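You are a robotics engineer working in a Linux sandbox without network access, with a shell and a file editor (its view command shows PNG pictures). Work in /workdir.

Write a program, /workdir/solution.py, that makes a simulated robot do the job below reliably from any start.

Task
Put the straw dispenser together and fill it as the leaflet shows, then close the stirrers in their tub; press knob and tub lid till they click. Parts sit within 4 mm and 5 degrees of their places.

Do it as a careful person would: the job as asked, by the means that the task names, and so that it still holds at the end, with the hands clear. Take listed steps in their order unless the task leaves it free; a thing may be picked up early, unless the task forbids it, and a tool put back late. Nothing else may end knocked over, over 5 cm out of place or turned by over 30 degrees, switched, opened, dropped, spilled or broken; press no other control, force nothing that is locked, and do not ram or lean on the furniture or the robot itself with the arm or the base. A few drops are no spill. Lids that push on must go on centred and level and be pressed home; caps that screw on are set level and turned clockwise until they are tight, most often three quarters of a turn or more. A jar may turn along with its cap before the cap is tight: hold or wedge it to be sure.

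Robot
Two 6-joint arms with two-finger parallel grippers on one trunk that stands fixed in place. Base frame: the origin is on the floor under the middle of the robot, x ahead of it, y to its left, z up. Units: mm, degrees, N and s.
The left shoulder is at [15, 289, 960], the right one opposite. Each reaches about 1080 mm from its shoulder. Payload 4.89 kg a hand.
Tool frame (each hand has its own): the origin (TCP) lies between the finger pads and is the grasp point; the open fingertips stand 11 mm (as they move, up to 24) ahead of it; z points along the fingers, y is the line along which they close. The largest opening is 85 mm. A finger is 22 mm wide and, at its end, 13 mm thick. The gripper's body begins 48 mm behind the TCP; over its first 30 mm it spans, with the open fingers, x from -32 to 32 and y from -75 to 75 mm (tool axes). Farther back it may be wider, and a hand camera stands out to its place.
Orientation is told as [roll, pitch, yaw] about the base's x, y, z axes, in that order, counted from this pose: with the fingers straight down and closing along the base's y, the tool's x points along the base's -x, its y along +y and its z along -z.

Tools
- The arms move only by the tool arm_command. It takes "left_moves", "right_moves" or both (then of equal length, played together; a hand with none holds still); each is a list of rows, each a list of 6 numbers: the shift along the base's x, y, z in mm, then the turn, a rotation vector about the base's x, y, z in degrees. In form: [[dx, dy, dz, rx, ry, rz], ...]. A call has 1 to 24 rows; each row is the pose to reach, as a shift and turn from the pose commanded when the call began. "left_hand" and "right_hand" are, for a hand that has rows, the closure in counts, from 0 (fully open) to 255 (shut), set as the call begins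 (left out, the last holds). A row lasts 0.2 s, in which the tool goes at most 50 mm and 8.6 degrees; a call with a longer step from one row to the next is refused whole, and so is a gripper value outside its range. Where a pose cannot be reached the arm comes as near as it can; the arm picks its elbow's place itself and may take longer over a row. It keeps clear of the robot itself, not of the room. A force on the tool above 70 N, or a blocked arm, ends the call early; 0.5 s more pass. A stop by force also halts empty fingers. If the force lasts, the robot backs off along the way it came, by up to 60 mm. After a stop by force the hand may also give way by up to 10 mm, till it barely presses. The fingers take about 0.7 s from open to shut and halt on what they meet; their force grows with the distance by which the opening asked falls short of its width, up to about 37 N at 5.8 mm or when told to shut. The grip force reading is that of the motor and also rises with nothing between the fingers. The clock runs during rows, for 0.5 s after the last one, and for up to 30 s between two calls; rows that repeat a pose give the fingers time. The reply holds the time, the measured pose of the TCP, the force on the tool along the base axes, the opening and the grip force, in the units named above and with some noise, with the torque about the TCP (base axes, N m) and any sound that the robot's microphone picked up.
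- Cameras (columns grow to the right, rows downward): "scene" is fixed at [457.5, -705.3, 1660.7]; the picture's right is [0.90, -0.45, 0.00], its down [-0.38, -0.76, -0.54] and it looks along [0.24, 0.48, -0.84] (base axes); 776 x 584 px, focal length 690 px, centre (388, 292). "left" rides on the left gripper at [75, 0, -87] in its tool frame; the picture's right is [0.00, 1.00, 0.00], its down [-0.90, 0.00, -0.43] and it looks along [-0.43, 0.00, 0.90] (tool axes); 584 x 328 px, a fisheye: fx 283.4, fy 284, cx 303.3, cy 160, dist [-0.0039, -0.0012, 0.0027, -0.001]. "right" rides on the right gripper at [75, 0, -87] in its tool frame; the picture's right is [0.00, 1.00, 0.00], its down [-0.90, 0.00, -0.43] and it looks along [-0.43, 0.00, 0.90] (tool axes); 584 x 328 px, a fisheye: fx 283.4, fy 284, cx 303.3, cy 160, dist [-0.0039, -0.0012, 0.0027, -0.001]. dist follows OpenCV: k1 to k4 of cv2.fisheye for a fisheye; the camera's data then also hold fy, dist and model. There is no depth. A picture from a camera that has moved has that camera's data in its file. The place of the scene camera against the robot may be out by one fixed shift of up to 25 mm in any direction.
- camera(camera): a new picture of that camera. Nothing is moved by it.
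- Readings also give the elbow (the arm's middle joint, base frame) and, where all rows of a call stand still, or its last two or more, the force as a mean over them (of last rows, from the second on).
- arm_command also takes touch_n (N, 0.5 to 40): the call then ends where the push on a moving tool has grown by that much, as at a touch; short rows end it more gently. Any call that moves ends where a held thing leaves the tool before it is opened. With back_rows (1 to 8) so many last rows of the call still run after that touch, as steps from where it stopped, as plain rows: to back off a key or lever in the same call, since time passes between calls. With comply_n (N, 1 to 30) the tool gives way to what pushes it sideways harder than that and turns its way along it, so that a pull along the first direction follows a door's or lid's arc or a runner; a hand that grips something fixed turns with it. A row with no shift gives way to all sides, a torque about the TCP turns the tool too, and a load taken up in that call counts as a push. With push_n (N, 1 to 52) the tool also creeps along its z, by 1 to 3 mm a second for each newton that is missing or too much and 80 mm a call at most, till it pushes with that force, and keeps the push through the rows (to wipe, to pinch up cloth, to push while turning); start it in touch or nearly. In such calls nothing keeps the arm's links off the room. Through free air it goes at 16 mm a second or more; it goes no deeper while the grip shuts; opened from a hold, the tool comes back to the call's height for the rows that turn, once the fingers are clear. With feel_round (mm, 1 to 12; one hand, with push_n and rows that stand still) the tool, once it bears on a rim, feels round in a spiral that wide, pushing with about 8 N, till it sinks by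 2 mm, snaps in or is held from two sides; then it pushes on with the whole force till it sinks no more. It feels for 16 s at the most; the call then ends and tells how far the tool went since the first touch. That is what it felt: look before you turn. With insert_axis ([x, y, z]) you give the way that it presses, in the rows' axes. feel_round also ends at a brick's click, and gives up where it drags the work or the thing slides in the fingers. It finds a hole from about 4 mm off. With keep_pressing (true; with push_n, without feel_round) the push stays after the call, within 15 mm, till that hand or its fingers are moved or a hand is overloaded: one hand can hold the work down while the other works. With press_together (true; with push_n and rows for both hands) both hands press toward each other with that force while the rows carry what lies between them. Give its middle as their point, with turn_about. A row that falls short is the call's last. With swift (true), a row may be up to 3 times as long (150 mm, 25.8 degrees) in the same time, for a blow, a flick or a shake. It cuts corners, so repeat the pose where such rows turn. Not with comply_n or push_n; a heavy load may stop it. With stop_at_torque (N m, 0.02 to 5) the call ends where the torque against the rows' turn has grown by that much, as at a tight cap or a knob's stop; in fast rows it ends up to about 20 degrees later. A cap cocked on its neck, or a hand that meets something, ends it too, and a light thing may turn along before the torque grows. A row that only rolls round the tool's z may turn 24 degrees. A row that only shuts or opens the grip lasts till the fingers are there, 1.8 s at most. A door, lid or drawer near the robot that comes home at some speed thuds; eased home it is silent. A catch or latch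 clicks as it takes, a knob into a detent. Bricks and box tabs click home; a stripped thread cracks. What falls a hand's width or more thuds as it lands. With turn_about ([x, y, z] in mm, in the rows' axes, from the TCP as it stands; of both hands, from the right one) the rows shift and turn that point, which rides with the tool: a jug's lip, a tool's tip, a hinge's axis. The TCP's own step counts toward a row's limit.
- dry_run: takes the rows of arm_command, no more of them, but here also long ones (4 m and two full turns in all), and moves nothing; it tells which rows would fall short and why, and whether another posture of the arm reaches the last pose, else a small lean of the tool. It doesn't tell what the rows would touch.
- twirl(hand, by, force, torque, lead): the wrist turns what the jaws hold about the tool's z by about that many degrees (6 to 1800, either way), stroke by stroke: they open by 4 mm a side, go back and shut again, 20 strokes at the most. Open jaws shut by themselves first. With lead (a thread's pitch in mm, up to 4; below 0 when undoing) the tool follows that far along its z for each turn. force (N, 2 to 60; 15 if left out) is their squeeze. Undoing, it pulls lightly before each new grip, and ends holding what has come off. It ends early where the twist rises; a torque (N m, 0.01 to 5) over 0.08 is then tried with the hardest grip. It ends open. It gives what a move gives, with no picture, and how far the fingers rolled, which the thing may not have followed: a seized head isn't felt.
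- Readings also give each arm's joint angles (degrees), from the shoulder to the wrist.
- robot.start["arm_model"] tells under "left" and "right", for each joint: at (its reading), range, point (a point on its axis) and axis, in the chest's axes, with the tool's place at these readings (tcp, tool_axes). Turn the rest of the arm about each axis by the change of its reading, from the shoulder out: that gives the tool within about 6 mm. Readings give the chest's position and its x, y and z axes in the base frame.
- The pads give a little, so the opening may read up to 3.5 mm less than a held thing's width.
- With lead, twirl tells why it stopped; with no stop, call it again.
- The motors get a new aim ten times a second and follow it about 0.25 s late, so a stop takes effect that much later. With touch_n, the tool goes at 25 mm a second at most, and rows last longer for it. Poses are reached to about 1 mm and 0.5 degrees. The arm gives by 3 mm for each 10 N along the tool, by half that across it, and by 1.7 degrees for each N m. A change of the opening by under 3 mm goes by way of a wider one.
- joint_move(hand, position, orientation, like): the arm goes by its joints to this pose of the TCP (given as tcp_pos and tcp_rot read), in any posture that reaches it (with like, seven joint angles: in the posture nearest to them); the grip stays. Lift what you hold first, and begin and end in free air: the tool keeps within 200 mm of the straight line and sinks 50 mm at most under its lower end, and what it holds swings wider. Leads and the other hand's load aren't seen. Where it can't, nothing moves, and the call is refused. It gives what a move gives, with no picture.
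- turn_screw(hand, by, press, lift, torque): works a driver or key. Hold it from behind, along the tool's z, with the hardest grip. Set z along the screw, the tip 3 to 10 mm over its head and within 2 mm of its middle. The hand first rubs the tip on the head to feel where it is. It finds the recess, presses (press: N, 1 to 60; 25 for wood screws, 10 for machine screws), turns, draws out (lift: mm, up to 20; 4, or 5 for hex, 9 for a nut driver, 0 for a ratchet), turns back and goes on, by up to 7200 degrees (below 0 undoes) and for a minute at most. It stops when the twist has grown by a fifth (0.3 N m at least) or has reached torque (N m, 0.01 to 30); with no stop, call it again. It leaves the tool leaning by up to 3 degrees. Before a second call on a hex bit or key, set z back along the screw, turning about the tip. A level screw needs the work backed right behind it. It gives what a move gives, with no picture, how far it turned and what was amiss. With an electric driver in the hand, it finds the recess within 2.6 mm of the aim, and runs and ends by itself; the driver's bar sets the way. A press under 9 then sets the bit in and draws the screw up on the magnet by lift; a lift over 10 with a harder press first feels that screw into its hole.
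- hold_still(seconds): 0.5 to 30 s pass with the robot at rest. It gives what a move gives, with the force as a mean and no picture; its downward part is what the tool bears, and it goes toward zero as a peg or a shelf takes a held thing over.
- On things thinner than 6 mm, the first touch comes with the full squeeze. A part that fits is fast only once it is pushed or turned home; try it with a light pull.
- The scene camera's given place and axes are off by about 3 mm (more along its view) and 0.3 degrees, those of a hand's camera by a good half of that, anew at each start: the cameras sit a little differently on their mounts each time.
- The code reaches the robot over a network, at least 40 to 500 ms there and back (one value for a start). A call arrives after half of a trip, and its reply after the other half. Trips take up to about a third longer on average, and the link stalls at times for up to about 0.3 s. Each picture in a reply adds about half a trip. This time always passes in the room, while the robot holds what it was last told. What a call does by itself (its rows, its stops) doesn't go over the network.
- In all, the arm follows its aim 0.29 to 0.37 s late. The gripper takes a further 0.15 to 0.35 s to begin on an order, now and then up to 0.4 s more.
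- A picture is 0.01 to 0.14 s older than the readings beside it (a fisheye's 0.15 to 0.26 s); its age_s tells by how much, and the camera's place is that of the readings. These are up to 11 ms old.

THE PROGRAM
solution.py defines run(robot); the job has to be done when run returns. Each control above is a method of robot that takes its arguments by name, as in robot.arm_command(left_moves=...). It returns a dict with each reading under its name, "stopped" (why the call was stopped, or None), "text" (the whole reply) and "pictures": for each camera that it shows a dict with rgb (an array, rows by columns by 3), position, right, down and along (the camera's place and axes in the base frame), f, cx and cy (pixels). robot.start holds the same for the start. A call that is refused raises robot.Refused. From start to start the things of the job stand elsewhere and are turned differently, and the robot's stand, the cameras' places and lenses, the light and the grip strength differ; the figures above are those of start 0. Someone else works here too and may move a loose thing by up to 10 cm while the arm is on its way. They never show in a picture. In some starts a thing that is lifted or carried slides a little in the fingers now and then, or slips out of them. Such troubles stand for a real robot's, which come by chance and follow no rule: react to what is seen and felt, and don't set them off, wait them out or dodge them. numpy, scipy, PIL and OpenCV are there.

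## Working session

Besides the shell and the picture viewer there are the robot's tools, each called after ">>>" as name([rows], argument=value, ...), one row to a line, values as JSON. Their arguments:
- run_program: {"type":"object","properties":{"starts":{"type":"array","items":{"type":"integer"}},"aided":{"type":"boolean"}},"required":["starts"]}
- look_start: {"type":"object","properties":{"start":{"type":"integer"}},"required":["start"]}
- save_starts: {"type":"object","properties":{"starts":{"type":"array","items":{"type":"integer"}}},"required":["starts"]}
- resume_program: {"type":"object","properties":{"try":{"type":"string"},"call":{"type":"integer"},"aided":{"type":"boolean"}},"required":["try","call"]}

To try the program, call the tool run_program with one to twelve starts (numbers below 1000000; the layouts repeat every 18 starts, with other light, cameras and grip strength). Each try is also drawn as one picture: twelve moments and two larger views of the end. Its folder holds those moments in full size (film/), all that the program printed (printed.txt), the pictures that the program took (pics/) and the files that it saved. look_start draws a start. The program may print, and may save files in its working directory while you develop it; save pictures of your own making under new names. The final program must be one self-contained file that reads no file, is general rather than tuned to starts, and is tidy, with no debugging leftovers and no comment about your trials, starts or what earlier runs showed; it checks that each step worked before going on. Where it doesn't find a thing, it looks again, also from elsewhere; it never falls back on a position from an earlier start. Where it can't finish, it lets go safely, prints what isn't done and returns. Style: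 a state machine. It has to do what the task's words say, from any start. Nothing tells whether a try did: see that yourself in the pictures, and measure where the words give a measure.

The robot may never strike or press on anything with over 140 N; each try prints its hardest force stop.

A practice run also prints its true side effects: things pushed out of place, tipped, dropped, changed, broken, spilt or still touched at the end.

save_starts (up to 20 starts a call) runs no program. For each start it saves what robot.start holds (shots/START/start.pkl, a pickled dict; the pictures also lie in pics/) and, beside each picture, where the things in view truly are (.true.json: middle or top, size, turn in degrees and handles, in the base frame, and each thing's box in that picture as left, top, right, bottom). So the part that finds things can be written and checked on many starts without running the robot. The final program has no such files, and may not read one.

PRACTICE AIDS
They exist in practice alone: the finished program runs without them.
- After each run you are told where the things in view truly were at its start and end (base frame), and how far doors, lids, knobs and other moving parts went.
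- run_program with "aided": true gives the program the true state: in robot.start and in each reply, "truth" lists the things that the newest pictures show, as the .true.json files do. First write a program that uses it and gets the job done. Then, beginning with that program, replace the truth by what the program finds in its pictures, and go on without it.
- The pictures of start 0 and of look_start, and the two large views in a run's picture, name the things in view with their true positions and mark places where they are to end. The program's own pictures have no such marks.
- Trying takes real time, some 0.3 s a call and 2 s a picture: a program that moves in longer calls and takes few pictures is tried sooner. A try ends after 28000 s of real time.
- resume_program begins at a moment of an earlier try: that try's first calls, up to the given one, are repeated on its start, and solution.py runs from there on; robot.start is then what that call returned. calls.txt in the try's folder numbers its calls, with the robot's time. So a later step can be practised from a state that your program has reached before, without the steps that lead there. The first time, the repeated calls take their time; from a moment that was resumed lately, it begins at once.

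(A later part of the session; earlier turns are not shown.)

```bash
cd /workdir; ls; ls src dev runs; cat src/10_geom.py src/20_shapes.py
```

```text
__pycache__
dev
pics
runs
shots
solution.py
src
start0
v
dev:
base.py
build.sh
e1.py
e2.py
e3.py
e4.py
e5.py
e6.py
layouts.py
lib.py
m_case.py
m_parts.py
m_parts2.py
meas.py
mont.py
r1.py
r2.py
vis.py
x1.py

runs:
002_start0
003_start13
004_start4
005_start4
006_start4
007_start4
008_start4
009_start15
010_start15
011_start15
012_start15
013_start15
014_start18
014_start19
014_start20
014_start21
014_start22
014_start23
014_start24
014_start25
014_start26

src:
10_geom.py
20_shapes.py
30_vision.py
40_arm.py
50_cell.py
60_parts.py
import functools
import itertools
import re

import cv2
import numpy as np
from scipy import fft
from scipy.spatial.transform import Rotation

TABLE = 740.0
BOARD = 748.0
X, Y, Z = np.eye(3)


class Trouble(Exception):
    """A step did not go as it should; the state machine decides what follows."""


# ---------------------------------------------------------------- poses (4 x 4, mm and degrees)

def shift(x=0.0, y=0.0, z=0.0):
    T = np.eye(4)
    T[:3, 3] = x, y, z
    return T


def turn(x=0.0, y=0.0, z=0.0):
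    T = np.eye(4)
    T[:3, :3] = cv2.Rodrigues(np.radians([float(x), float(y), float(z)]))[0]
    return T


def twist(six):
    return shift(*six[:3]) @ turn(*six[3:])


def inv(T):
    U = np.eye(4)
    U[:3, :3] = T[:3, :3].T
    U[:3, 3] = -T[:3, :3].T @ T[:3, 3]
    return U


def place(T, points):
    return points @ T[:3, :3].T + T[:3, 3]


def norm(v):
    return np.linalg.norm(v, axis=-1)


def unit(v):
    v = np.asarray(v, float)
    return v / (norm(v)[..., None] + 1e-12)


def step_between(A, B):
    """Shift and rotation vector, in base axes, that take pose A to pose B."""
    rotation = Rotation.from_matrix(B[:3, :3] @ A[:3, :3].T).as_rotvec(degrees=True)
    return np.r_[B[:3, 3] - A[:3, 3], rotation]


def stepped(T, step):
    U = turn(*step[3:]) @ T
    U[:3, 3] = T[:3, 3] + step[:3]
    return U


def apart(A, B):
    step = step_between(A, B)
    return norm(step[:3]), norm(step[3:])


def heading(T):
    return np.degrees(np.arctan2(T[1, 0], T[0, 0]))


def lean(T):
    return np.degrees(np.arccos(np.clip(T[2, 2], -1, 1)))


def raised(T, height):
    return shift(z=height) @ T


DOWN = turn(y=180)


# ---------------------------------------------------------------- what the things look like
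# An outline is a table with a row for each edge point: its place, the edge's direction,
# a point on the inner side, and the colour step expected inwards (zero: any step will do).

ANY = (0.0, 0.0, 0.0)
DARK = (-0.4, -0.3, -0.3)
LIGHT = (0.4, 0.3, 0.3)
RED = (1.0, -0.5, -0.5)
YELLOW = (0.5, 0.5, -1.0)
TEAL = (-1.0, 0.3, 0.3)


def edge_rows(points, directions, inside, colour):
    rows = np.empty((len(points), 12))
    rows[:, :3], rows[:, 3:6], rows[:, 6:9], rows[:, 9:] = points, directions, inside, colour
    return rows


def line(a, b, colour=ANY, inwards=(0, 0, 0), pitch=5.0):
    a, b = np.array(a, float), np.array(b, float)
    count = max(2, int(norm(b - a) / pitch))
    points = a + (b - a) * ((np.arange(count) + 1) / (count + 1))[:, None]
    return edge_rows(points, unit(b - a), points + inwards, colour)


def circle(centre, radius, axis=Z, colour=ANY, pitch=3.0):
    u = unit(np.cross(axis, Y))
    v = np.cross(axis, u)
    angle = np.linspace(0, 2 * np.pi, max(12, int(2 * np.pi * radius / pitch)), endpoint=False)[:, None]
    points = centre + radius * (np.cos(angle) * u + np.sin(angle) * v)
    return edge_rows(points, np.cos(angle) * v - np.sin(angle) * u, centre, colour)


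def barrel(a, b, radius, eye, colour=ANY, radius_b=None, pitch=4.0, ends=(True, True)):
    """Silhouette of a cylinder or cone from a to b."""
    a, b = np.array(a, float), np.array(b, float)
    radius_b = radius_b or radius
    axis = unit(b - a)
    slope = (radius_b - radius) / norm(b - a)
    along = (eye - a) @ axis
    across = eye - a - along * axis
    edges = [np.empty((0, 12))]
    cos = (radius + slope * along) / (norm(across) + 1e-6)
    if abs(cos) < 1:
        for side in (1, -1):
            out = cos * unit(across) + side * np.sqrt(1 - cos * cos) * np.cross(axis, unit(across))
            edges.append(line(a + radius * out, b + radius_b * out, colour, -out, pitch))
    for centre, r, sign, wanted in ((a, radius, -1, ends[0]), (b, radius_b, 1, ends[1])):
        if wanted:
            rim = circle(centre, r, axis, colour, min(pitch, 3.0))
            wall_seen = np.sum((unit(rim[:, :3] - centre) - slope * axis) * (eye - rim[:, :3]), 1) > 0
            rim[:, 6:9] = (a + b) / 2
            edges.append(rim[wall_seen != (sign * (eye - centre) @ axis > 0)])
    return np.vstack(edges)


def block(low, high, eye, colour=ANY, pitch=5.0, corner=0.0):
    """Silhouette of a box."""
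    bounds = np.array([low, high], float)
    seen = np.array([eye < bounds[0], eye > bounds[1]])
    edges = [np.empty((0, 12))]
    for k, m, n in itertools.product(range(3), range(2), range(2)):
        i, j = (k + 1) % 3, (k + 2) % 3
        if seen[m, i] != seen[n, j] and bounds[1, k] - bounds[0, k] > 2 * corner + 2:
            ends, inwards = np.empty((2, 3)), np.zeros(3)
            ends[:, k], ends[:, i], ends[:, j] = bounds[:, k] + [corner, -corner], bounds[m, i], bounds[n, j]
            inwards[i], inwards[j] = 1 - 2 * m, 1 - 2 * n
            edges.append(line(*ends, colour, inwards, pitch))
    return np.vstack(edges)


def case_outline(eye):
    """Origin: on the table under the middle of the roller; x to the knob, y to the back."""
    edges = [line([-208, y, 6], [121, y, 6], pitch=7) for y in (-63.3, 61.9)]
    edges += [line([x, -63, 6], [x, 62, 6]) for x in (-208.8, 121.3)]
    edges += [line([-112, y, 124.5], [112, y, 124.5], pitch=7) for y in (52.7, 54.9)]
    edges += [circle([-173, 13, 37], r, pitch=5) for r in (24.1, 26.1)]
    edges.append(line([-112, 52.7, 77.8], [112, 52.7, 77.8], DARK, -Y - Z))
    if eye[1] > 16 - 0.55 * (eye[2] - 57):
        edges.append(line([-112, 16, 57], [112, 16, 57], DARK, Y))
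    for side in (1, -1):
        mirror = np.array([side, 1, 1])
        pieces = [([112, 16, 57], [112, 52.7, 77.8], DARK, -side * X), ([118, 54.9, 6], [118, 54.9, 124.5])]
        for x in (112, 118):
            pieces += [([x, 8.5, 124.5], [x, 53, 124.5]), ([x, -26, 124.5], [x, -8.5, 124.5]),
                       ([x, -27.8, 6], [x, -27.8, 123]), ([x, -4.45, 41], [x, -4.45, 117]),
                       ([x, 4.45, 41], [x, 4.45, 117])]
        for y, out in ((-23.4, -1), (-11.8, 1)):
            x = 112 if (eye[1] - y) * out > 0 else 108
            pieces.append(([x, y, 38], [x, y, 117], DARK, -out * Y))
        edges += [line(mirror * a, mirror * b, *rest) for a, b, *rest in pieces]
    return np.vstack(edges)


def case_solids():
    solids = [((-208.8, -63.3, 0), (121.3, 61.9, 8)), ((-118, 52.7, 0), (118, 54.9, 124.5))]
    for x, channel in ((-118, -112), (112, 108)):
        solids += [((x, -27.8, 0), (x + 6, -4.5, 124)), ((x, 4.5, 0), (x + 6, 54.9, 124.5)),
                   ((x, -5, 0), (x + 6, 5, 40.4)), ((channel, -23.4, 36), (channel + 4, -11.8, 118))]
    ramp = shift(0, 16, 57) @ turn(x=29.5)
    return solids + [((-112, 0, -6), (112, 42, 0), ramp), ((-191, -5, 0), (-155, 31, 37))]


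def trough_outline(eye):
    return block((-103.5, -28.2, 0.5), (103.5, 28.2, 16.5), eye, DARK, corner=6)


def roller_outline(eye):
    return np.vstack([barrel(-108.6 * X, 108.6 * X, 14.8, eye, DARK),
                      barrel(113 * X, 132 * X, 3.9, eye, ANY, pitch=3, ends=(False, False)),
                      barrel(-121 * X, -112 * X, 3.9, eye, ANY, pitch=3, ends=(False, False))])


def knob_outline(eye):
    """The bore opens towards -x."""
    edges = [barrel(-6.6 * X, 7.4 * X, 15, eye, RED, pitch=2)]
    for x in (-6.6, 7.4):
        rim = circle(x * X, 15, X, RED, 2)
        rim[:, 6:9] = rim[:, :3] * [0, 1, 1]
        faces = np.sum(rim[:, 6:9] * (eye - rim[:, :3]), 1) > 0
        edges = [edges[0][np.abs(edges[0][:, 0] - x) > 0.01]] + edges[1:] + [rim[faces]]
    dark = barrel(-11.6 * X, 11 * X, 15, eye, DARK, pitch=2.5)
    return np.vstack(edges + [dark[np.abs(dark[:, 0] - 0.4) > 8]])


def window_outline(eye):
    return block((-99.7, -2.9, 72), (99.7, 2.9, 83), eye, DARK, pitch=3)


def straw_outline(eye):
    return barrel(-98.5 * X, 98.5 * X, 5, eye, YELLOW)


def cover_outline(eye):
    edges = [barrel(35 * Z, 46 * Z, 11.8, eye, DARK, pitch=1.5)]
    across = np.linspace(-0.9, 0.9, 19)
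    for side in (1, -1):
        low = 0 if eye[1] * side > 46 else 11.5
        edges.append(line([-121, 46 * side, low], [121, 46 * side, low]))
        arch = np.c_[np.full(19, 121.5 * side), 46 * across, 25 - 13.5 * across ** 2]
        edges.append(edge_rows(arch, unit(np.c_[0 * across, np.full(19, 46), -27 * across]), 0, ANY))
        if eye[0] * side > 122:
            edges.append(line([121.5 * side, -46, 0], [121.5 * side, 46, 0]))
    return np.vstack(edges)


def tub_outline(eye):
    return np.vstack([barrel(0 * Z, 114 * Z, 20.7, eye, radius_b=25.2, ends=(False, False)),
                      circle(118 * Z, 25.8, pitch=2), circle(0.5 * Z, 20.7, pitch=4)])


def bundle_outline(eye):
    rows = barrel(18 * Z, 114 * Z, 11.8, eye, RED, pitch=2.5, ends=(False, True))
    return rows[(rows[:, 2] < 40) | (rows[:, 2] > 74)]


def lid_outline(eye):
    return circle(12 * Z, 29.2, Z, LIGHT)


def board_outline(eye):
    return block((-159.5, -134.5, 0.5), (159.5, 134.5, 7.5), eye, TEAL, pitch=8, corner=6)


def leaflet_outline(eye):
    """Origin: the middle of its foot; x away from the robot."""
    top = np.array([138.0, 0, 263])
    edges = [line(-210 * Y + Z, 210 * Y + Z), line(top - 210 * Y, top + 210 * Y)]
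    return np.vstack(edges + [line(y * Y, top + y * Y) for y in (-210, 210)])


def box(low, high, frame=np.eye(4)):
    """A solid: the pose of its middle and its half sizes."""
    low, high = np.array(low, float), np.array(high, float)
    return frame @ shift(*(low + high) / 2), (high - low) / 2


def round_solids(radius, low, high, frame=np.eye(4)):
    half = 0.92 * radius, 0.39 * radius
    return [((-half[0], -half[1], low), (half[0], half[1], high), frame @ turn(z=angle)) for angle in (0, 45, 90, 135)]


def wire(solids, pitch):
    """Points along the edges of solids."""
    points = []
    for frame, half in solids:
        for k, a, b in itertools.product(range(3), (-1, 1), (-1, 1)):
            run = np.linspace(-1, 1, int(2 * half[k] / pitch) + 2)
            points.append(place(frame, np.roll(np.c_[run, a + 0 * run, b + 0 * run], k, 1) * half))
    return np.unique(np.vstack(points).round(1), axis=0)


def moved(T, solids):
    return [(T @ frame, half) for frame, half in solids]


def gap(these, those, enough=30.0):
    """A lower bound on the distance between two sets of solids, by separating axes."""
    (A, a), (B, b) = ([np.array(column) for column in zip(*solids)] for solids in (these, those))
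    offset = B[None, :, :3, 3] - A[:, None, :3, 3]
    A, B = A[:, :3, :3].transpose(0, 2, 1), B[:, :3, :3].transpose(0, 2, 1)
    extent = (np.abs(A) * a[..., None]).sum(1)[:, None] + (np.abs(B) * b[..., None]).sum(1)
    i, j = np.nonzero((np.abs(offset) - extent).max(-1) < enough)
    axes = np.concatenate([A[i], B[j], unit(np.cross(A[i, :, None], B[j, None]).reshape(-1, 9, 3))], 1)
    spans = np.concatenate([A[i] * a[i, :, None], B[j] * b[j, :, None]], 1)
    distance = np.abs(axes @ offset[i, j, :, None])[..., 0] - np.abs(axes @ spans.transpose(0, 2, 1)).sum(-1)
    return distance.max(1).min(initial=enough)


class Shape:
    def __init__(self, outline, solids, rest=0.0, period=360, hides_itself=False):
        self.outline = outline
        self.solids = [box(*solid) for solid in solids]
        self.rest = rest            # height of the origin over what the thing lies on
        self.period = period        # turn about z after which it looks the same; 0: round
        self.hides_itself = hides_itself


LYING = turn(y=90)
SHAPES = {
    "case": Shape(case_outline, case_solids(), hides_itself=True),
    "trough": Shape(trough_outline, [((-104, -29, 0), (104, 29, 2)), ((-104, -29, 0), (104, -26, 17)),
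                                     ((-104, 26, 0), (104, 29, 17)), ((-104, -29, 0), (-101, 29, 17)),
                                     ((101, -29, 0), (104, 29, 17))], period=180),
    "roller": Shape(roller_outline, round_solids(15, -108.6, 108.6, LYING) + [((-122, -3, -3), (134, 3, 3))], 19),
    "knob": Shape(knob_outline, round_solids(15, -12, 12, LYING), 16.5),
    "window": Shape(window_outline, [((-111, -1.5, 0), (111, 1.5, 83)), ((-100, -3, 72), (100, 3, 83))], period=180),
    "straw": Shape(straw_outline, round_solids(5, -98.5, 98.5, LYING), 19, 180),
    "cover": Shape(cover_outline, [((-121.5, -46, 0), (121.5, 46, 13)), ((-121.5, -36, 0), (121.5, 36, 19)),
                                   ((-121.5, -22, 0), (121.5, 22, 24.5))] + round_solids(12, 35, 46), period=180),
    "tub": Shape(tub_outline, round_solids(23, 0, 60) + round_solids(26, 60, 118), period=0),
    "bundle": Shape(bundle_outline, round_solids(12, 0, 114), period=0),
    "lid": Shape(lid_outline, round_solids(29.5, 0, 12), period=0),
    "board": Shape(board_outline, [((-160, -135, 0), (160, 135, 8))], period=180),
    "leaflet": Shape(leaflet_outline, [((0, -212, 0), (60, 212, 299), turn(y=27.7))]),
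}


def fingertip(opening):
    """How far the fingertips stand ahead of the TCP."""
    return np.sqrt(57.2 ** 2 - (opening / 2 - 5.5) ** 2) - 32.7


@functools.lru_cache(None)
def hand_solids(opening):
    """The gripper in its tool frame."""
    pad, tip = opening / 2, fingertip(opening)
    link = np.degrees(np.arcsin((pad - 5.5) / 57.2))
    finger = [((-11, pad, tip - 38), (11, pad + 6.5, tip)), ((-11, pad + 6, tip - 40), (11, pad + 13, tip - 6)),
              ((-13, pad + 2, tip - 57), (13, pad + 31, tip - 41)), ((-13, 59, -93), (13, 76, -35)),
              ((-19, -7, -6), (19, 7, 58), shift(0, 13, -81) @ turn(x=-link))]
    solids = [box(*b) for b in finger]
    body = [((-16, -22, -100), (16, 22, -49)), ((-20, -60, -100), (20, 60, -75)), ((-55, -18, -122), (-30, 18, -83)),
            ((-14, -17, -27), (14, 17, -1), shift(75, 0, -87) @ turn(y=-25.5))]
    return solids + moved(turn(z=180), solids) + [box(*b) for b in body + round_solids(38, -145, -99)]
```

```bash
cd /workdir; cat src/30_vision.py src/40_arm.py
```

```text
# ---------------------------------------------------------------- seeing

def sample(image, uv):
    uv = (uv - 0.5).astype(np.float32)
    return cv2.remap(image, uv[..., 0], uv[..., 1], cv2.INTER_LINEAR, borderMode=cv2.BORDER_REPLICATE)


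def hidden(points, eye, solids):
    """Which points have one of the solids between them and the eye."""
    result = np.zeros(len(points), bool)
    for frame, half in solids:
        local = inv(frame)
        start = place(local, points)
        ray = place(local, eye) - start + 1e-9
        enter, leave = (0.6 - half - start) / ray, (half - 0.6 - start) / ray
        near, far = np.minimum(enter, leave).max(1), np.maximum(enter, leave).min(1)
        result |= (far > np.maximum(near, 0)) & (near < 1)
    return result


class Lens:
    """What is learnt about a hand camera: the colour of white and the error of its mount."""

    def __init__(self):
        self.white = None
        self.mount = np.zeros(6)
        self.certainty = np.diag(1 / np.array([2, 2, 2, 0.25, 0.25, 0.25]) ** 2)


class View:
    """A hand camera's picture, with the parts that the gripper hides masked."""

    def __init__(self, picture, lens, tool, opening, others=()):
        self.lens, self.tool, self.others = lens, tool, list(others)
        self.given = shift(*picture["position"])
        self.given[:3, :3] = np.c_[picture["right"], picture["down"], picture["along"]]
        self.focal = np.array([picture["f"], picture.get("fy", picture["f"])])
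        self.centre = np.array([picture["cx"], picture["cy"]])
        self.dist = np.r_[np.asarray(picture["dist"])[::-1], 1]
        rgb = picture["rgb"].astype(np.float32)
        self.free = self.unmasked(rgb.shape[:2], opening)
        if lens.white is None:
            pixels = rgb[self.free > 0]
            low, high = np.percentile(pixels.sum(1), [72, 92])
            lens.white = np.median(pixels[(pixels.sum(1) >= low) & (pixels.sum(1) <= high)], 0)
        self.image = cv2.GaussianBlur(rgb / lens.white, (0, 0), 0.6)

    @property
    def frame(self):
        return self.given @ twist(self.lens.mount)

    def project(self, points):
        local = place(inv(self.frame), points)
        radius = np.hypot(local[..., 0], local[..., 1]) + 1e-9
        angle = np.minimum(np.arctan2(radius, local[..., 2]), 1.5)
        return self.centre + self.focal * local[..., :2] * (angle * np.polyval(self.dist, angle ** 2) / radius)[..., None]

    def unmasked(self, size, opening):
        rows, columns = np.mgrid[:size[0], :size[1]]
        free = (norm((np.dstack([columns, rows]) - self.centre) / self.focal) < 0.97).astype(np.uint8)
        for solid in hand_solids(opening)[:11]:
            uv = self.project(place(self.tool, wire([solid], 12)))
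            cv2.fillConvexPoly(free, cv2.convexHull(uv.astype(np.int32)), 0)
        return cv2.erode(free, np.ones((11, 11), np.uint8), borderValue=0).astype(np.float32)

    def edges(self, shape, T, blockers=()):
        """The outline of a shape at pose T as far as this view can show it, in base coordinates."""
        eye = self.frame[:3, 3]
        rows = shape.outline(place(inv(T), eye))
        rows = np.c_[place(T, rows[:, :3]), rows[:, 3:6] @ T[:3, :3].T, place(T, rows[:, 6:9]), rows[:, 9:]]
        solids = list(blockers) + self.others + (moved(T, shape.solids) if shape.hides_itself else [])
        clear = sample(self.free, self.project(rows[None, :, :3]))[0] > 0.9
        end_on = norm(np.cross(rows[:, 3:6], unit(rows[:, :3] - eye))) < 0.25
        return rows[clear & ~end_on & ~hidden(rows[:, :3], eye, solids)]

    def normals(self, rows):
        """Picture points of edge rows with their tangents and inward normals."""
        uv = self.project(rows[..., :3])
        tangent = unit(self.project(rows[..., :3] + 0.1 * rows[..., 3:6]) - uv)
        normal = tangent[..., ::-1] * [-1, 1]
        inwards = np.sum((self.project(rows[..., :3] + 0.1 * unit(rows[..., 6:9] - rows[..., :3])) - uv) * normal, -1)
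        return uv, tangent, normal * np.where(inwards < 0, -1, 1)[..., None]


def response(step, colour):
    """How well steps in the picture agree with the expected colour steps."""
    return np.where(np.any(colour != 0, -1), np.sum(step * colour, -1), norm(step) / np.sqrt(3))


def match_edges(view, rows, reach):
    """For each edge point the offset, in pixels along its normal, of the likeliest step, and its strength."""
    uv, tangent, normal = view.normals(rows)
    offsets = np.arange(-reach - 1, reach + 1.01, 0.25)
    across = uv[:, None] + offsets[:, None] * normal[:, None]
    profile = np.mean([sample(view.image, across + k * tangent[:, None]) for k in (-1.5, 0, 1.5)], 0)
    slope = response(profile[:, 4:] - profile[:, :-4], rows[:, None, 9:]) / (0.3 + 0.7 * profile.mean((1, 2))[:, None])
    offsets = offsets[3:-3]
    before, here, after = slope[:, :-2], slope[:, 1:-1], slope[:, 2:]
    peak = (here >= after) & (here > before) & (here > 0.012)
    merit = np.where(peak, np.sqrt(np.abs(here)) * np.exp(-(offsets / reach) ** 2), 0)
    best = np.arange(len(rows)), merit.argmax(1)
    offset = offsets[best[1]] + 0.125 * (before - after)[best] / np.minimum((before - 2 * here + after)[best], -1e-9)
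    return uv, normal, np.where(peak[best], offset, reach), np.where(peak[best], here[best], 0)


class Fit:
    def __init__(self, pose, share, count, spread):
        self.pose, self.share, self.count, self.spread = pose, share, count, spread


def refine(shape, guess, views, play, blockers=(), reaches=(5, 3.5, 2.5, 2, 1.5, 1.5), start=None, calibrate=False):
    """Fit a shape's pose to the edges in some views. play: how far each of its six freedoms may be off.
    With calibrate, the mounts of the cameras are fitted along with it."""
    lenses = list({id(view.lens): view.lens for view in views}.values()) if calibrate else []
    mounts = [lens.mount.copy() for lens in lenses]
    prior = np.zeros((6 + 6 * len(lenses),) * 2)
    prior[:6, :6] = np.diag(1 / np.maximum(play, 1e-3) ** 2)
    for k, lens in enumerate(lenses, 1):
        prior[6 * k:6 * k + 6, 6 * k:6 * k + 6] = lens.certainty
    T = guess if start is None else start
    for reach in reaches:
        error = np.concatenate([step_between(np.eye(4), inv(guess) @ T)] + [a.mount - b for a, b in zip(lenses, mounts)])
        information, pull, agreeing, count = prior.copy(), -prior @ error, 0, 0
        for view in views:
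            rows = view.edges(shape, T, blockers)
            if not len(rows):
                continue
            uv, normal, offset, strength = match_edges(view, rows, reach)
            slope = np.stack([np.sum((view.project(rows[:, :3] + 0.1 * e) - uv) * normal, 1) for e in np.eye(3)], 1) * 10
            jacobian = np.zeros((len(rows), len(prior)))
            movers = [(0, T, 1)] + [(6 * k, view.frame, -1) for k, lens in enumerate(lenses, 1) if lens is view.lens]
            for column, frame, sign in movers:
                torque = np.radians(np.cross(rows[:, :3] - frame[:3, 3], slope))
                jacobian[:, column:column + 6] = sign * np.c_[slope @ frame[:3, :3], torque @ frame[:3, :3]]
            weight = np.minimum(strength / 0.06, 1) / (1 + (offset / (0.3 * reach)) ** 2)
            information += jacobian.T @ (jacobian * weight[:, None])
            pull += jacobian.T @ (offset * weight)
            agreeing += np.sum((np.abs(offset) < 0.9) * np.minimum(strength / 0.025, 1))
            count += len(rows)
        change = np.linalg.solve(information, pull)
        T = T @ twist(change[:6])
        for k, lens in enumerate(lenses, 1):
            lens.mount = lens.mount + change[6 * k:6 * k + 6]
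    covariance = np.linalg.inv(information)
    for k, lens in enumerate(lenses, 1):
        lens.certainty = np.linalg.inv(covariance[6 * k:6 * k + 6, 6 * k:6 * k + 6])
    return Fit(T, agreeing / max(count, 1), count, np.sqrt(np.diag(covariance))[:6])


def scatter(shape, guess, views, play, blockers=(), pivot=np.eye(4)):
    """Try many poses around a guess, closing in on the one whose outline lies best on edges."""
    random = np.random.default_rng(0)
    best, play = np.zeros(6), np.asarray(play, float)
    for width, blur, tries in ((1.0, 4.0, 1500), (0.35, 2.5, 500), (0.15, 1.5, 400), (0.06, 1.0, 300)):
        trials = best + random.normal(size=(tries, 6)) * play * width
        trials[0] = best
        frame = guess @ pivot
        spin = frame[:3, :3] @ Rotation.from_rotvec(trials[:, 3:], degrees=True).as_matrix()
        score = -0.02 * np.sum((trials / np.maximum(play, 1e-3)) ** 2, 1)
        for view in views:
            rows = view.edges(shape, frame @ twist(best) @ inv(pivot), blockers)
            rows = rows[::len(rows) // 90 + 1]
            if not len(rows):
                continue
            back = inv(frame @ twist(best))
            origin = place(frame, trials[:, :3])[:, None]
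            local = place(back, rows[:, :3]), rows[:, 3:6] @ back[:3, :3].T, place(back, rows[:, 6:9])
            moved = [vectors @ spin.transpose(0, 2, 1) for vectors in local]
            uv, _, normal = view.normals(np.concatenate([moved[0] + origin, moved[1], moved[2] + origin], -1))
            image = cv2.GaussianBlur(view.image, (0, 0), 0.6 * blur)
            inner, outer = sample(image, uv + blur * normal), sample(image, uv - blur * normal)
            contrast = response(inner - outer, rows[:, 9:]) / (0.3 + 0.35 * (inner + outer).mean(-1))
            score += np.mean(np.tanh(contrast / 0.25) * sample(view.free, uv), 1) / len(views)
        best = trials[score.argmax()]
    return guess @ pivot @ twist(best) @ inv(pivot)


def search(shape, views, height, region, attitude=np.eye(4), yaws=None, keep=3, cell=2.5):
    """Look for a shape anywhere in a region (x0, x1, y0, y1), its origin at the given height.
    The outline is slid over views from above; returns (score, pose), the best first."""
    rows = shape.outline(place(inv(attitude), 2000 * Z))
    points, inside = place(attitude, rows[:, :3]), place(attitude, rows[:, 6:9])
    normal = np.cross(rows[:, 3:6] @ attitude[:3, :3].T, Z)
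    level = norm(normal) > 0.4
    normal = unit(normal) * np.where(np.sum(normal * (inside - points), 1) < 0, -1, 1)[:, None]
    points, normal, colours = points[level], normal[level], rows[level, 9:]
    radius = norm(points[:, :2]).max()
    low = np.array(region[::2]) - radius - 4 * cell
    size = [fft.next_fast_len(int(n)) for n in (np.array(region[1::2]) + radius + 4 * cell - low) / cell]
    ground = np.stack(np.meshgrid(*(a + cell * np.arange(n) for a, n in zip(low, size)), indexing="ij"), -1)
    kinds = np.c_[np.round(points[:, 2] / max(12, np.ptp(points[:, 2]) / 8)), colours]
    layers = []
    for kind in np.unique(kinds, axis=0):
        members = (kinds == kind).all(1)
        plane = np.dstack([ground, np.full(size, height + points[members, 2].mean())])
        total, weights = 0, 1e-3
        for view in views:
            uv = view.project(plane)
            flat = cv2.GaussianBlur(sample(view.image, uv), (0, 0), 0.8)
            dx, dy = np.gradient(flat, axis=(0, 1))
            gradient = (dx + 1j * dy) / (0.3 + 0.7 * flat.mean(-1, keepdims=True))
            if kind[1:].any():
                field = gradient @ kind[1:]
                field = field / (np.abs(field) + 0.05)
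            else:
                field = np.mean(gradient ** 2, -1)
                field = field / (np.abs(field) + 0.02 ** 2)
            ray = view.frame[:3, 3] - plane
            weight = sample(view.free, uv) * (np.abs(ray[..., 2]) / norm(ray)) ** 6
            total, weights = total + weight * field, weights + weight
        layers.append((members, 1 if kind[1:].any() else 2, fft.fft2((total / weights).astype(np.complex64))))
    if yaws is None:
        yaws = np.arange(0, shape.period, np.degrees(min(2.2 * cell / radius, 0.2))) if shape.period else [0.0]
    best, best_yaw = np.full(size, -1.0), np.zeros(size)
    for yaw in yaws:
        spin, spectrum = np.exp(1j * np.radians(yaw)), 0
        for members, power, layer in layers:
            spots = (points[members, 0] + 1j * points[members, 1]) * spin / cell
            kernel = np.zeros(size, np.complex64)
            np.add.at(kernel, (np.round(spots.real).astype(int), np.round(spots.imag).astype(int)),
                      ((normal[members, 0] + 1j * normal[members, 1]) * spin) ** power)
            spectrum = spectrum + layer * fft.fft2(kernel).conj()
        score = fft.ifft2(spectrum).real / len(points)
        best_yaw[score > best] = yaw
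        best = np.maximum(best, score)
    best[((ground < region[::2]) | (ground > region[1::2])).any(-1)] = -1
    found = []
    for _ in range(keep):
        peak = np.unravel_index(best.argmax(), size)
        T = shift(*ground[peak], height) @ turn(z=best_yaw[peak]) @ attitude
        found.append((best[peak], T))
        offset = (ground - ground[peak]) @ turn(z=best_yaw[peak])[:2, :2]
        best[(np.abs(offset) < np.maximum(0.9 * np.abs(points[:, :2]).max(0), 9)).all(-1)] = -1
    return found


# ---------------------------------------------------------------- arms

JOINT_RANGE = np.array([[-170, 170], [-95, 112], [14, 164], [-66, 273], [20, 160], [-175, 175]], float)
SHOULDER = np.array([60.0, -420.0, 960.0])
MIRRORS = {"right": np.eye(4), "left": np.diag([1.0, -1, 1, 1])}


def joints_for(side, T):
    """Joint angles (elbow up, wrist over the tool) for a tool pose; None out of reach."""
    T = MIRRORS[side] @ T
    x, z = T[:3, 0], T[:3, 2]
    wrist = T[:3, 3] - 242 * z - SHOULDER
    distance = np.hypot(*wrist[:2])
    if distance < 200:
        return None
    pan = np.arctan2(wrist[1], wrist[0]) - np.arcsin(134 / distance)
    ahead, aside = np.array([np.cos(pan), np.sin(pan), 0]), np.array([-np.sin(pan), np.cos(pan), 0])
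    link = unit(np.cross(z, aside))
    out, up = (wrist - 100 * link) @ ahead, (wrist - 100 * link)[2]
    cos = (out ** 2 + up ** 2 - 425 ** 2 - 392 ** 2) / (2 * 425 * 392)
    if abs(cos) > 1:
        return None
    elbow = np.arccos(cos)
    lift = np.arctan2(out, up) - np.arctan2(392 * np.sin(elbow), 425 + 392 * cos)
    q = np.degrees([pan, lift, elbow, lift + elbow + np.arctan2(link[2], link @ ahead),
                    np.arccos(z @ aside), np.arctan2(np.cross(x, link) @ z, -link @ x)])
    return q if np.all((q > JOINT_RANGE[:, 0] + 2) & (q < JOINT_RANGE[:, 1] - 2)) else None


def arm_frames(side, q):
    """Frames at the three wrist joints and the tool."""
    elbow = shift(*SHOULDER) @ turn(z=q[0]) @ turn(y=q[1]) @ shift(0, 7, 425)
    first = elbow @ turn(y=q[2]) @ shift(z=392)
    second = first @ turn(y=-q[3]) @ shift(y=127)
    third = second @ shift(x=100) @ turn(x=90 - q[4])
    tool = third @ turn(z=-q[5]) @ shift(z=-242) @ DOWN
    return [MIRRORS[side] @ frame @ MIRRORS[side] for frame in (first, second, third, tool)]


def arm_solids(side, q):
    """Solids that hold the forearm and the wrist."""
    first, second, third, _ = arm_frames(side, q)
    out = MIRRORS[side][1, 1]
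    return [box((-45, -45, -392), (45, 45, 0), first), box((-44, -60 + 25 * out, -44), (44, 60 + 25 * out, 44), first),
            box((-58, -44, -44), (58, 44, 44), second), box((-42, -42, -100), (42, 42, 58), third)]


def paced(poses, speed, spin=7.0):
    """Rows along a chain of poses: at most speed mm and spin degrees each, easing in and out."""
    steps = [step_between(a, b) for a, b in zip(poses, poses[1:])]
    lengths = np.array([max(norm(s[:3]) / speed, norm(s[3:]) / spin) + 1e-6 for s in steps])
    marks = np.r_[0, np.cumsum(lengths)]
    count = int(np.ceil(marks[-1])) + (2 if speed > 12 and marks[-1] > 0.5 else 0)
    rates = np.minimum(1, np.minimum(np.arange(count) + 1, count - np.arange(count)) / 3 + (speed <= 12))
    while rates.sum() < marks[-1]:
        rates = np.insert(rates, count // 2, 1)
    rows = []
    for mark in np.cumsum(rates) / rates.sum() * marks[-1]:
        k = min(np.searchsorted(marks, mark) - 1, len(steps) - 1)
        rows.append(stepped(poses[k], steps[k] * (mark - marks[k]) / lengths[k]))
    return rows


class Arm:
    """One arm with its gripper and camera."""

    def __init__(self, cell, side):
        self.cell, self.side = cell, side
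        self.lens = Lens()
        self.aim = self.tool
        self.load = None            # name of the held thing
        self.grasp = None           # the tool's pose in that thing's frame

    def reading(self, name):
        return self.cell.readings[f"{self.side}_{name}"]

    @property
    def tool(self):
        T = shift(*self.reading("tcp_pos"))
        T[:3, :3] = Rotation.from_euler("xyz", self.reading("tcp_rot"), degrees=True).as_matrix()
        return T @ DOWN

    @property
    def opening(self):
        return float(np.clip(self.reading("opening"), 0, 85))

    @property
    def joints(self):
        return np.delete(self.reading("joint angles"), 2)

    @property
    def force(self):
        return np.array(self.cell.readings.get(f"{self.side}_mean force", self.reading("ft_force")))

    def send(self, poses, width=None, **options):
        """One call. Returns why it was cut short, or None."""
        options[f"{self.side}_moves"] = [step_between(self.aim, T).tolist() for T in poses]
        if width is not None:
            options[f"{self.side}_hand"] = int(np.clip(round(255 - 3 * width), 0, 255))
        reply = self.cell.call("arm_command", **options)
        short = "short" in reply["text"] and not reply["stopped"]
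        self.aim = self.tool if reply["stopped"] or short else poses[-1]
        return reply["stopped"] or ("fell short" if short else None)

    def follow(self, poses, speed=45, spin=7.0, width=None, rest=0):
        rows = paced([self.aim] + poses, speed, spin)
        rows += rows[-1:] * rest
        for k in range(0, len(rows), 24):
            stopped = self.send(rows[k:k + 24], width)
            if stopped:
                raise Trouble(f"the {self.side} arm was stopped: {stopped}")

    def settle(self, T, within=0.3):
        """Go to a pose close by and trim the aim until that pose is measured."""
        for _ in range(5):
            error = step_between(self.tool, T)
            if norm(error[:3]) < within and norm(error[3:]) < 0.6 * within:
                break
            self.follow([stepped(self.aim, error)], 12, rest=2)
            self.aim = T
        self.aim = self.tool

    def grip(self, width):
        self.send([self.aim] * 2, width)

    def look(self):
        picture = self.cell.robot.camera(camera=self.side)["pictures"][self.side]
        return View(picture, self.lens, self.tool, round(self.opening))

    def feel(self, T, force, speed=5):
        """Go straight to T, but stop at a touch. Returns how much of the way is left."""
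        way = unit(T[:3, 3] - self.aim[:3, 3])
        rows = paced([self.aim, T], speed) + [T] * 2
        for k in range(0, len(rows), 24):
            if self.send(rows[k:k + 24], touch_n=force):
                break
        return float((T[:3, 3] - self.tool[:3, 3]) @ way)
```

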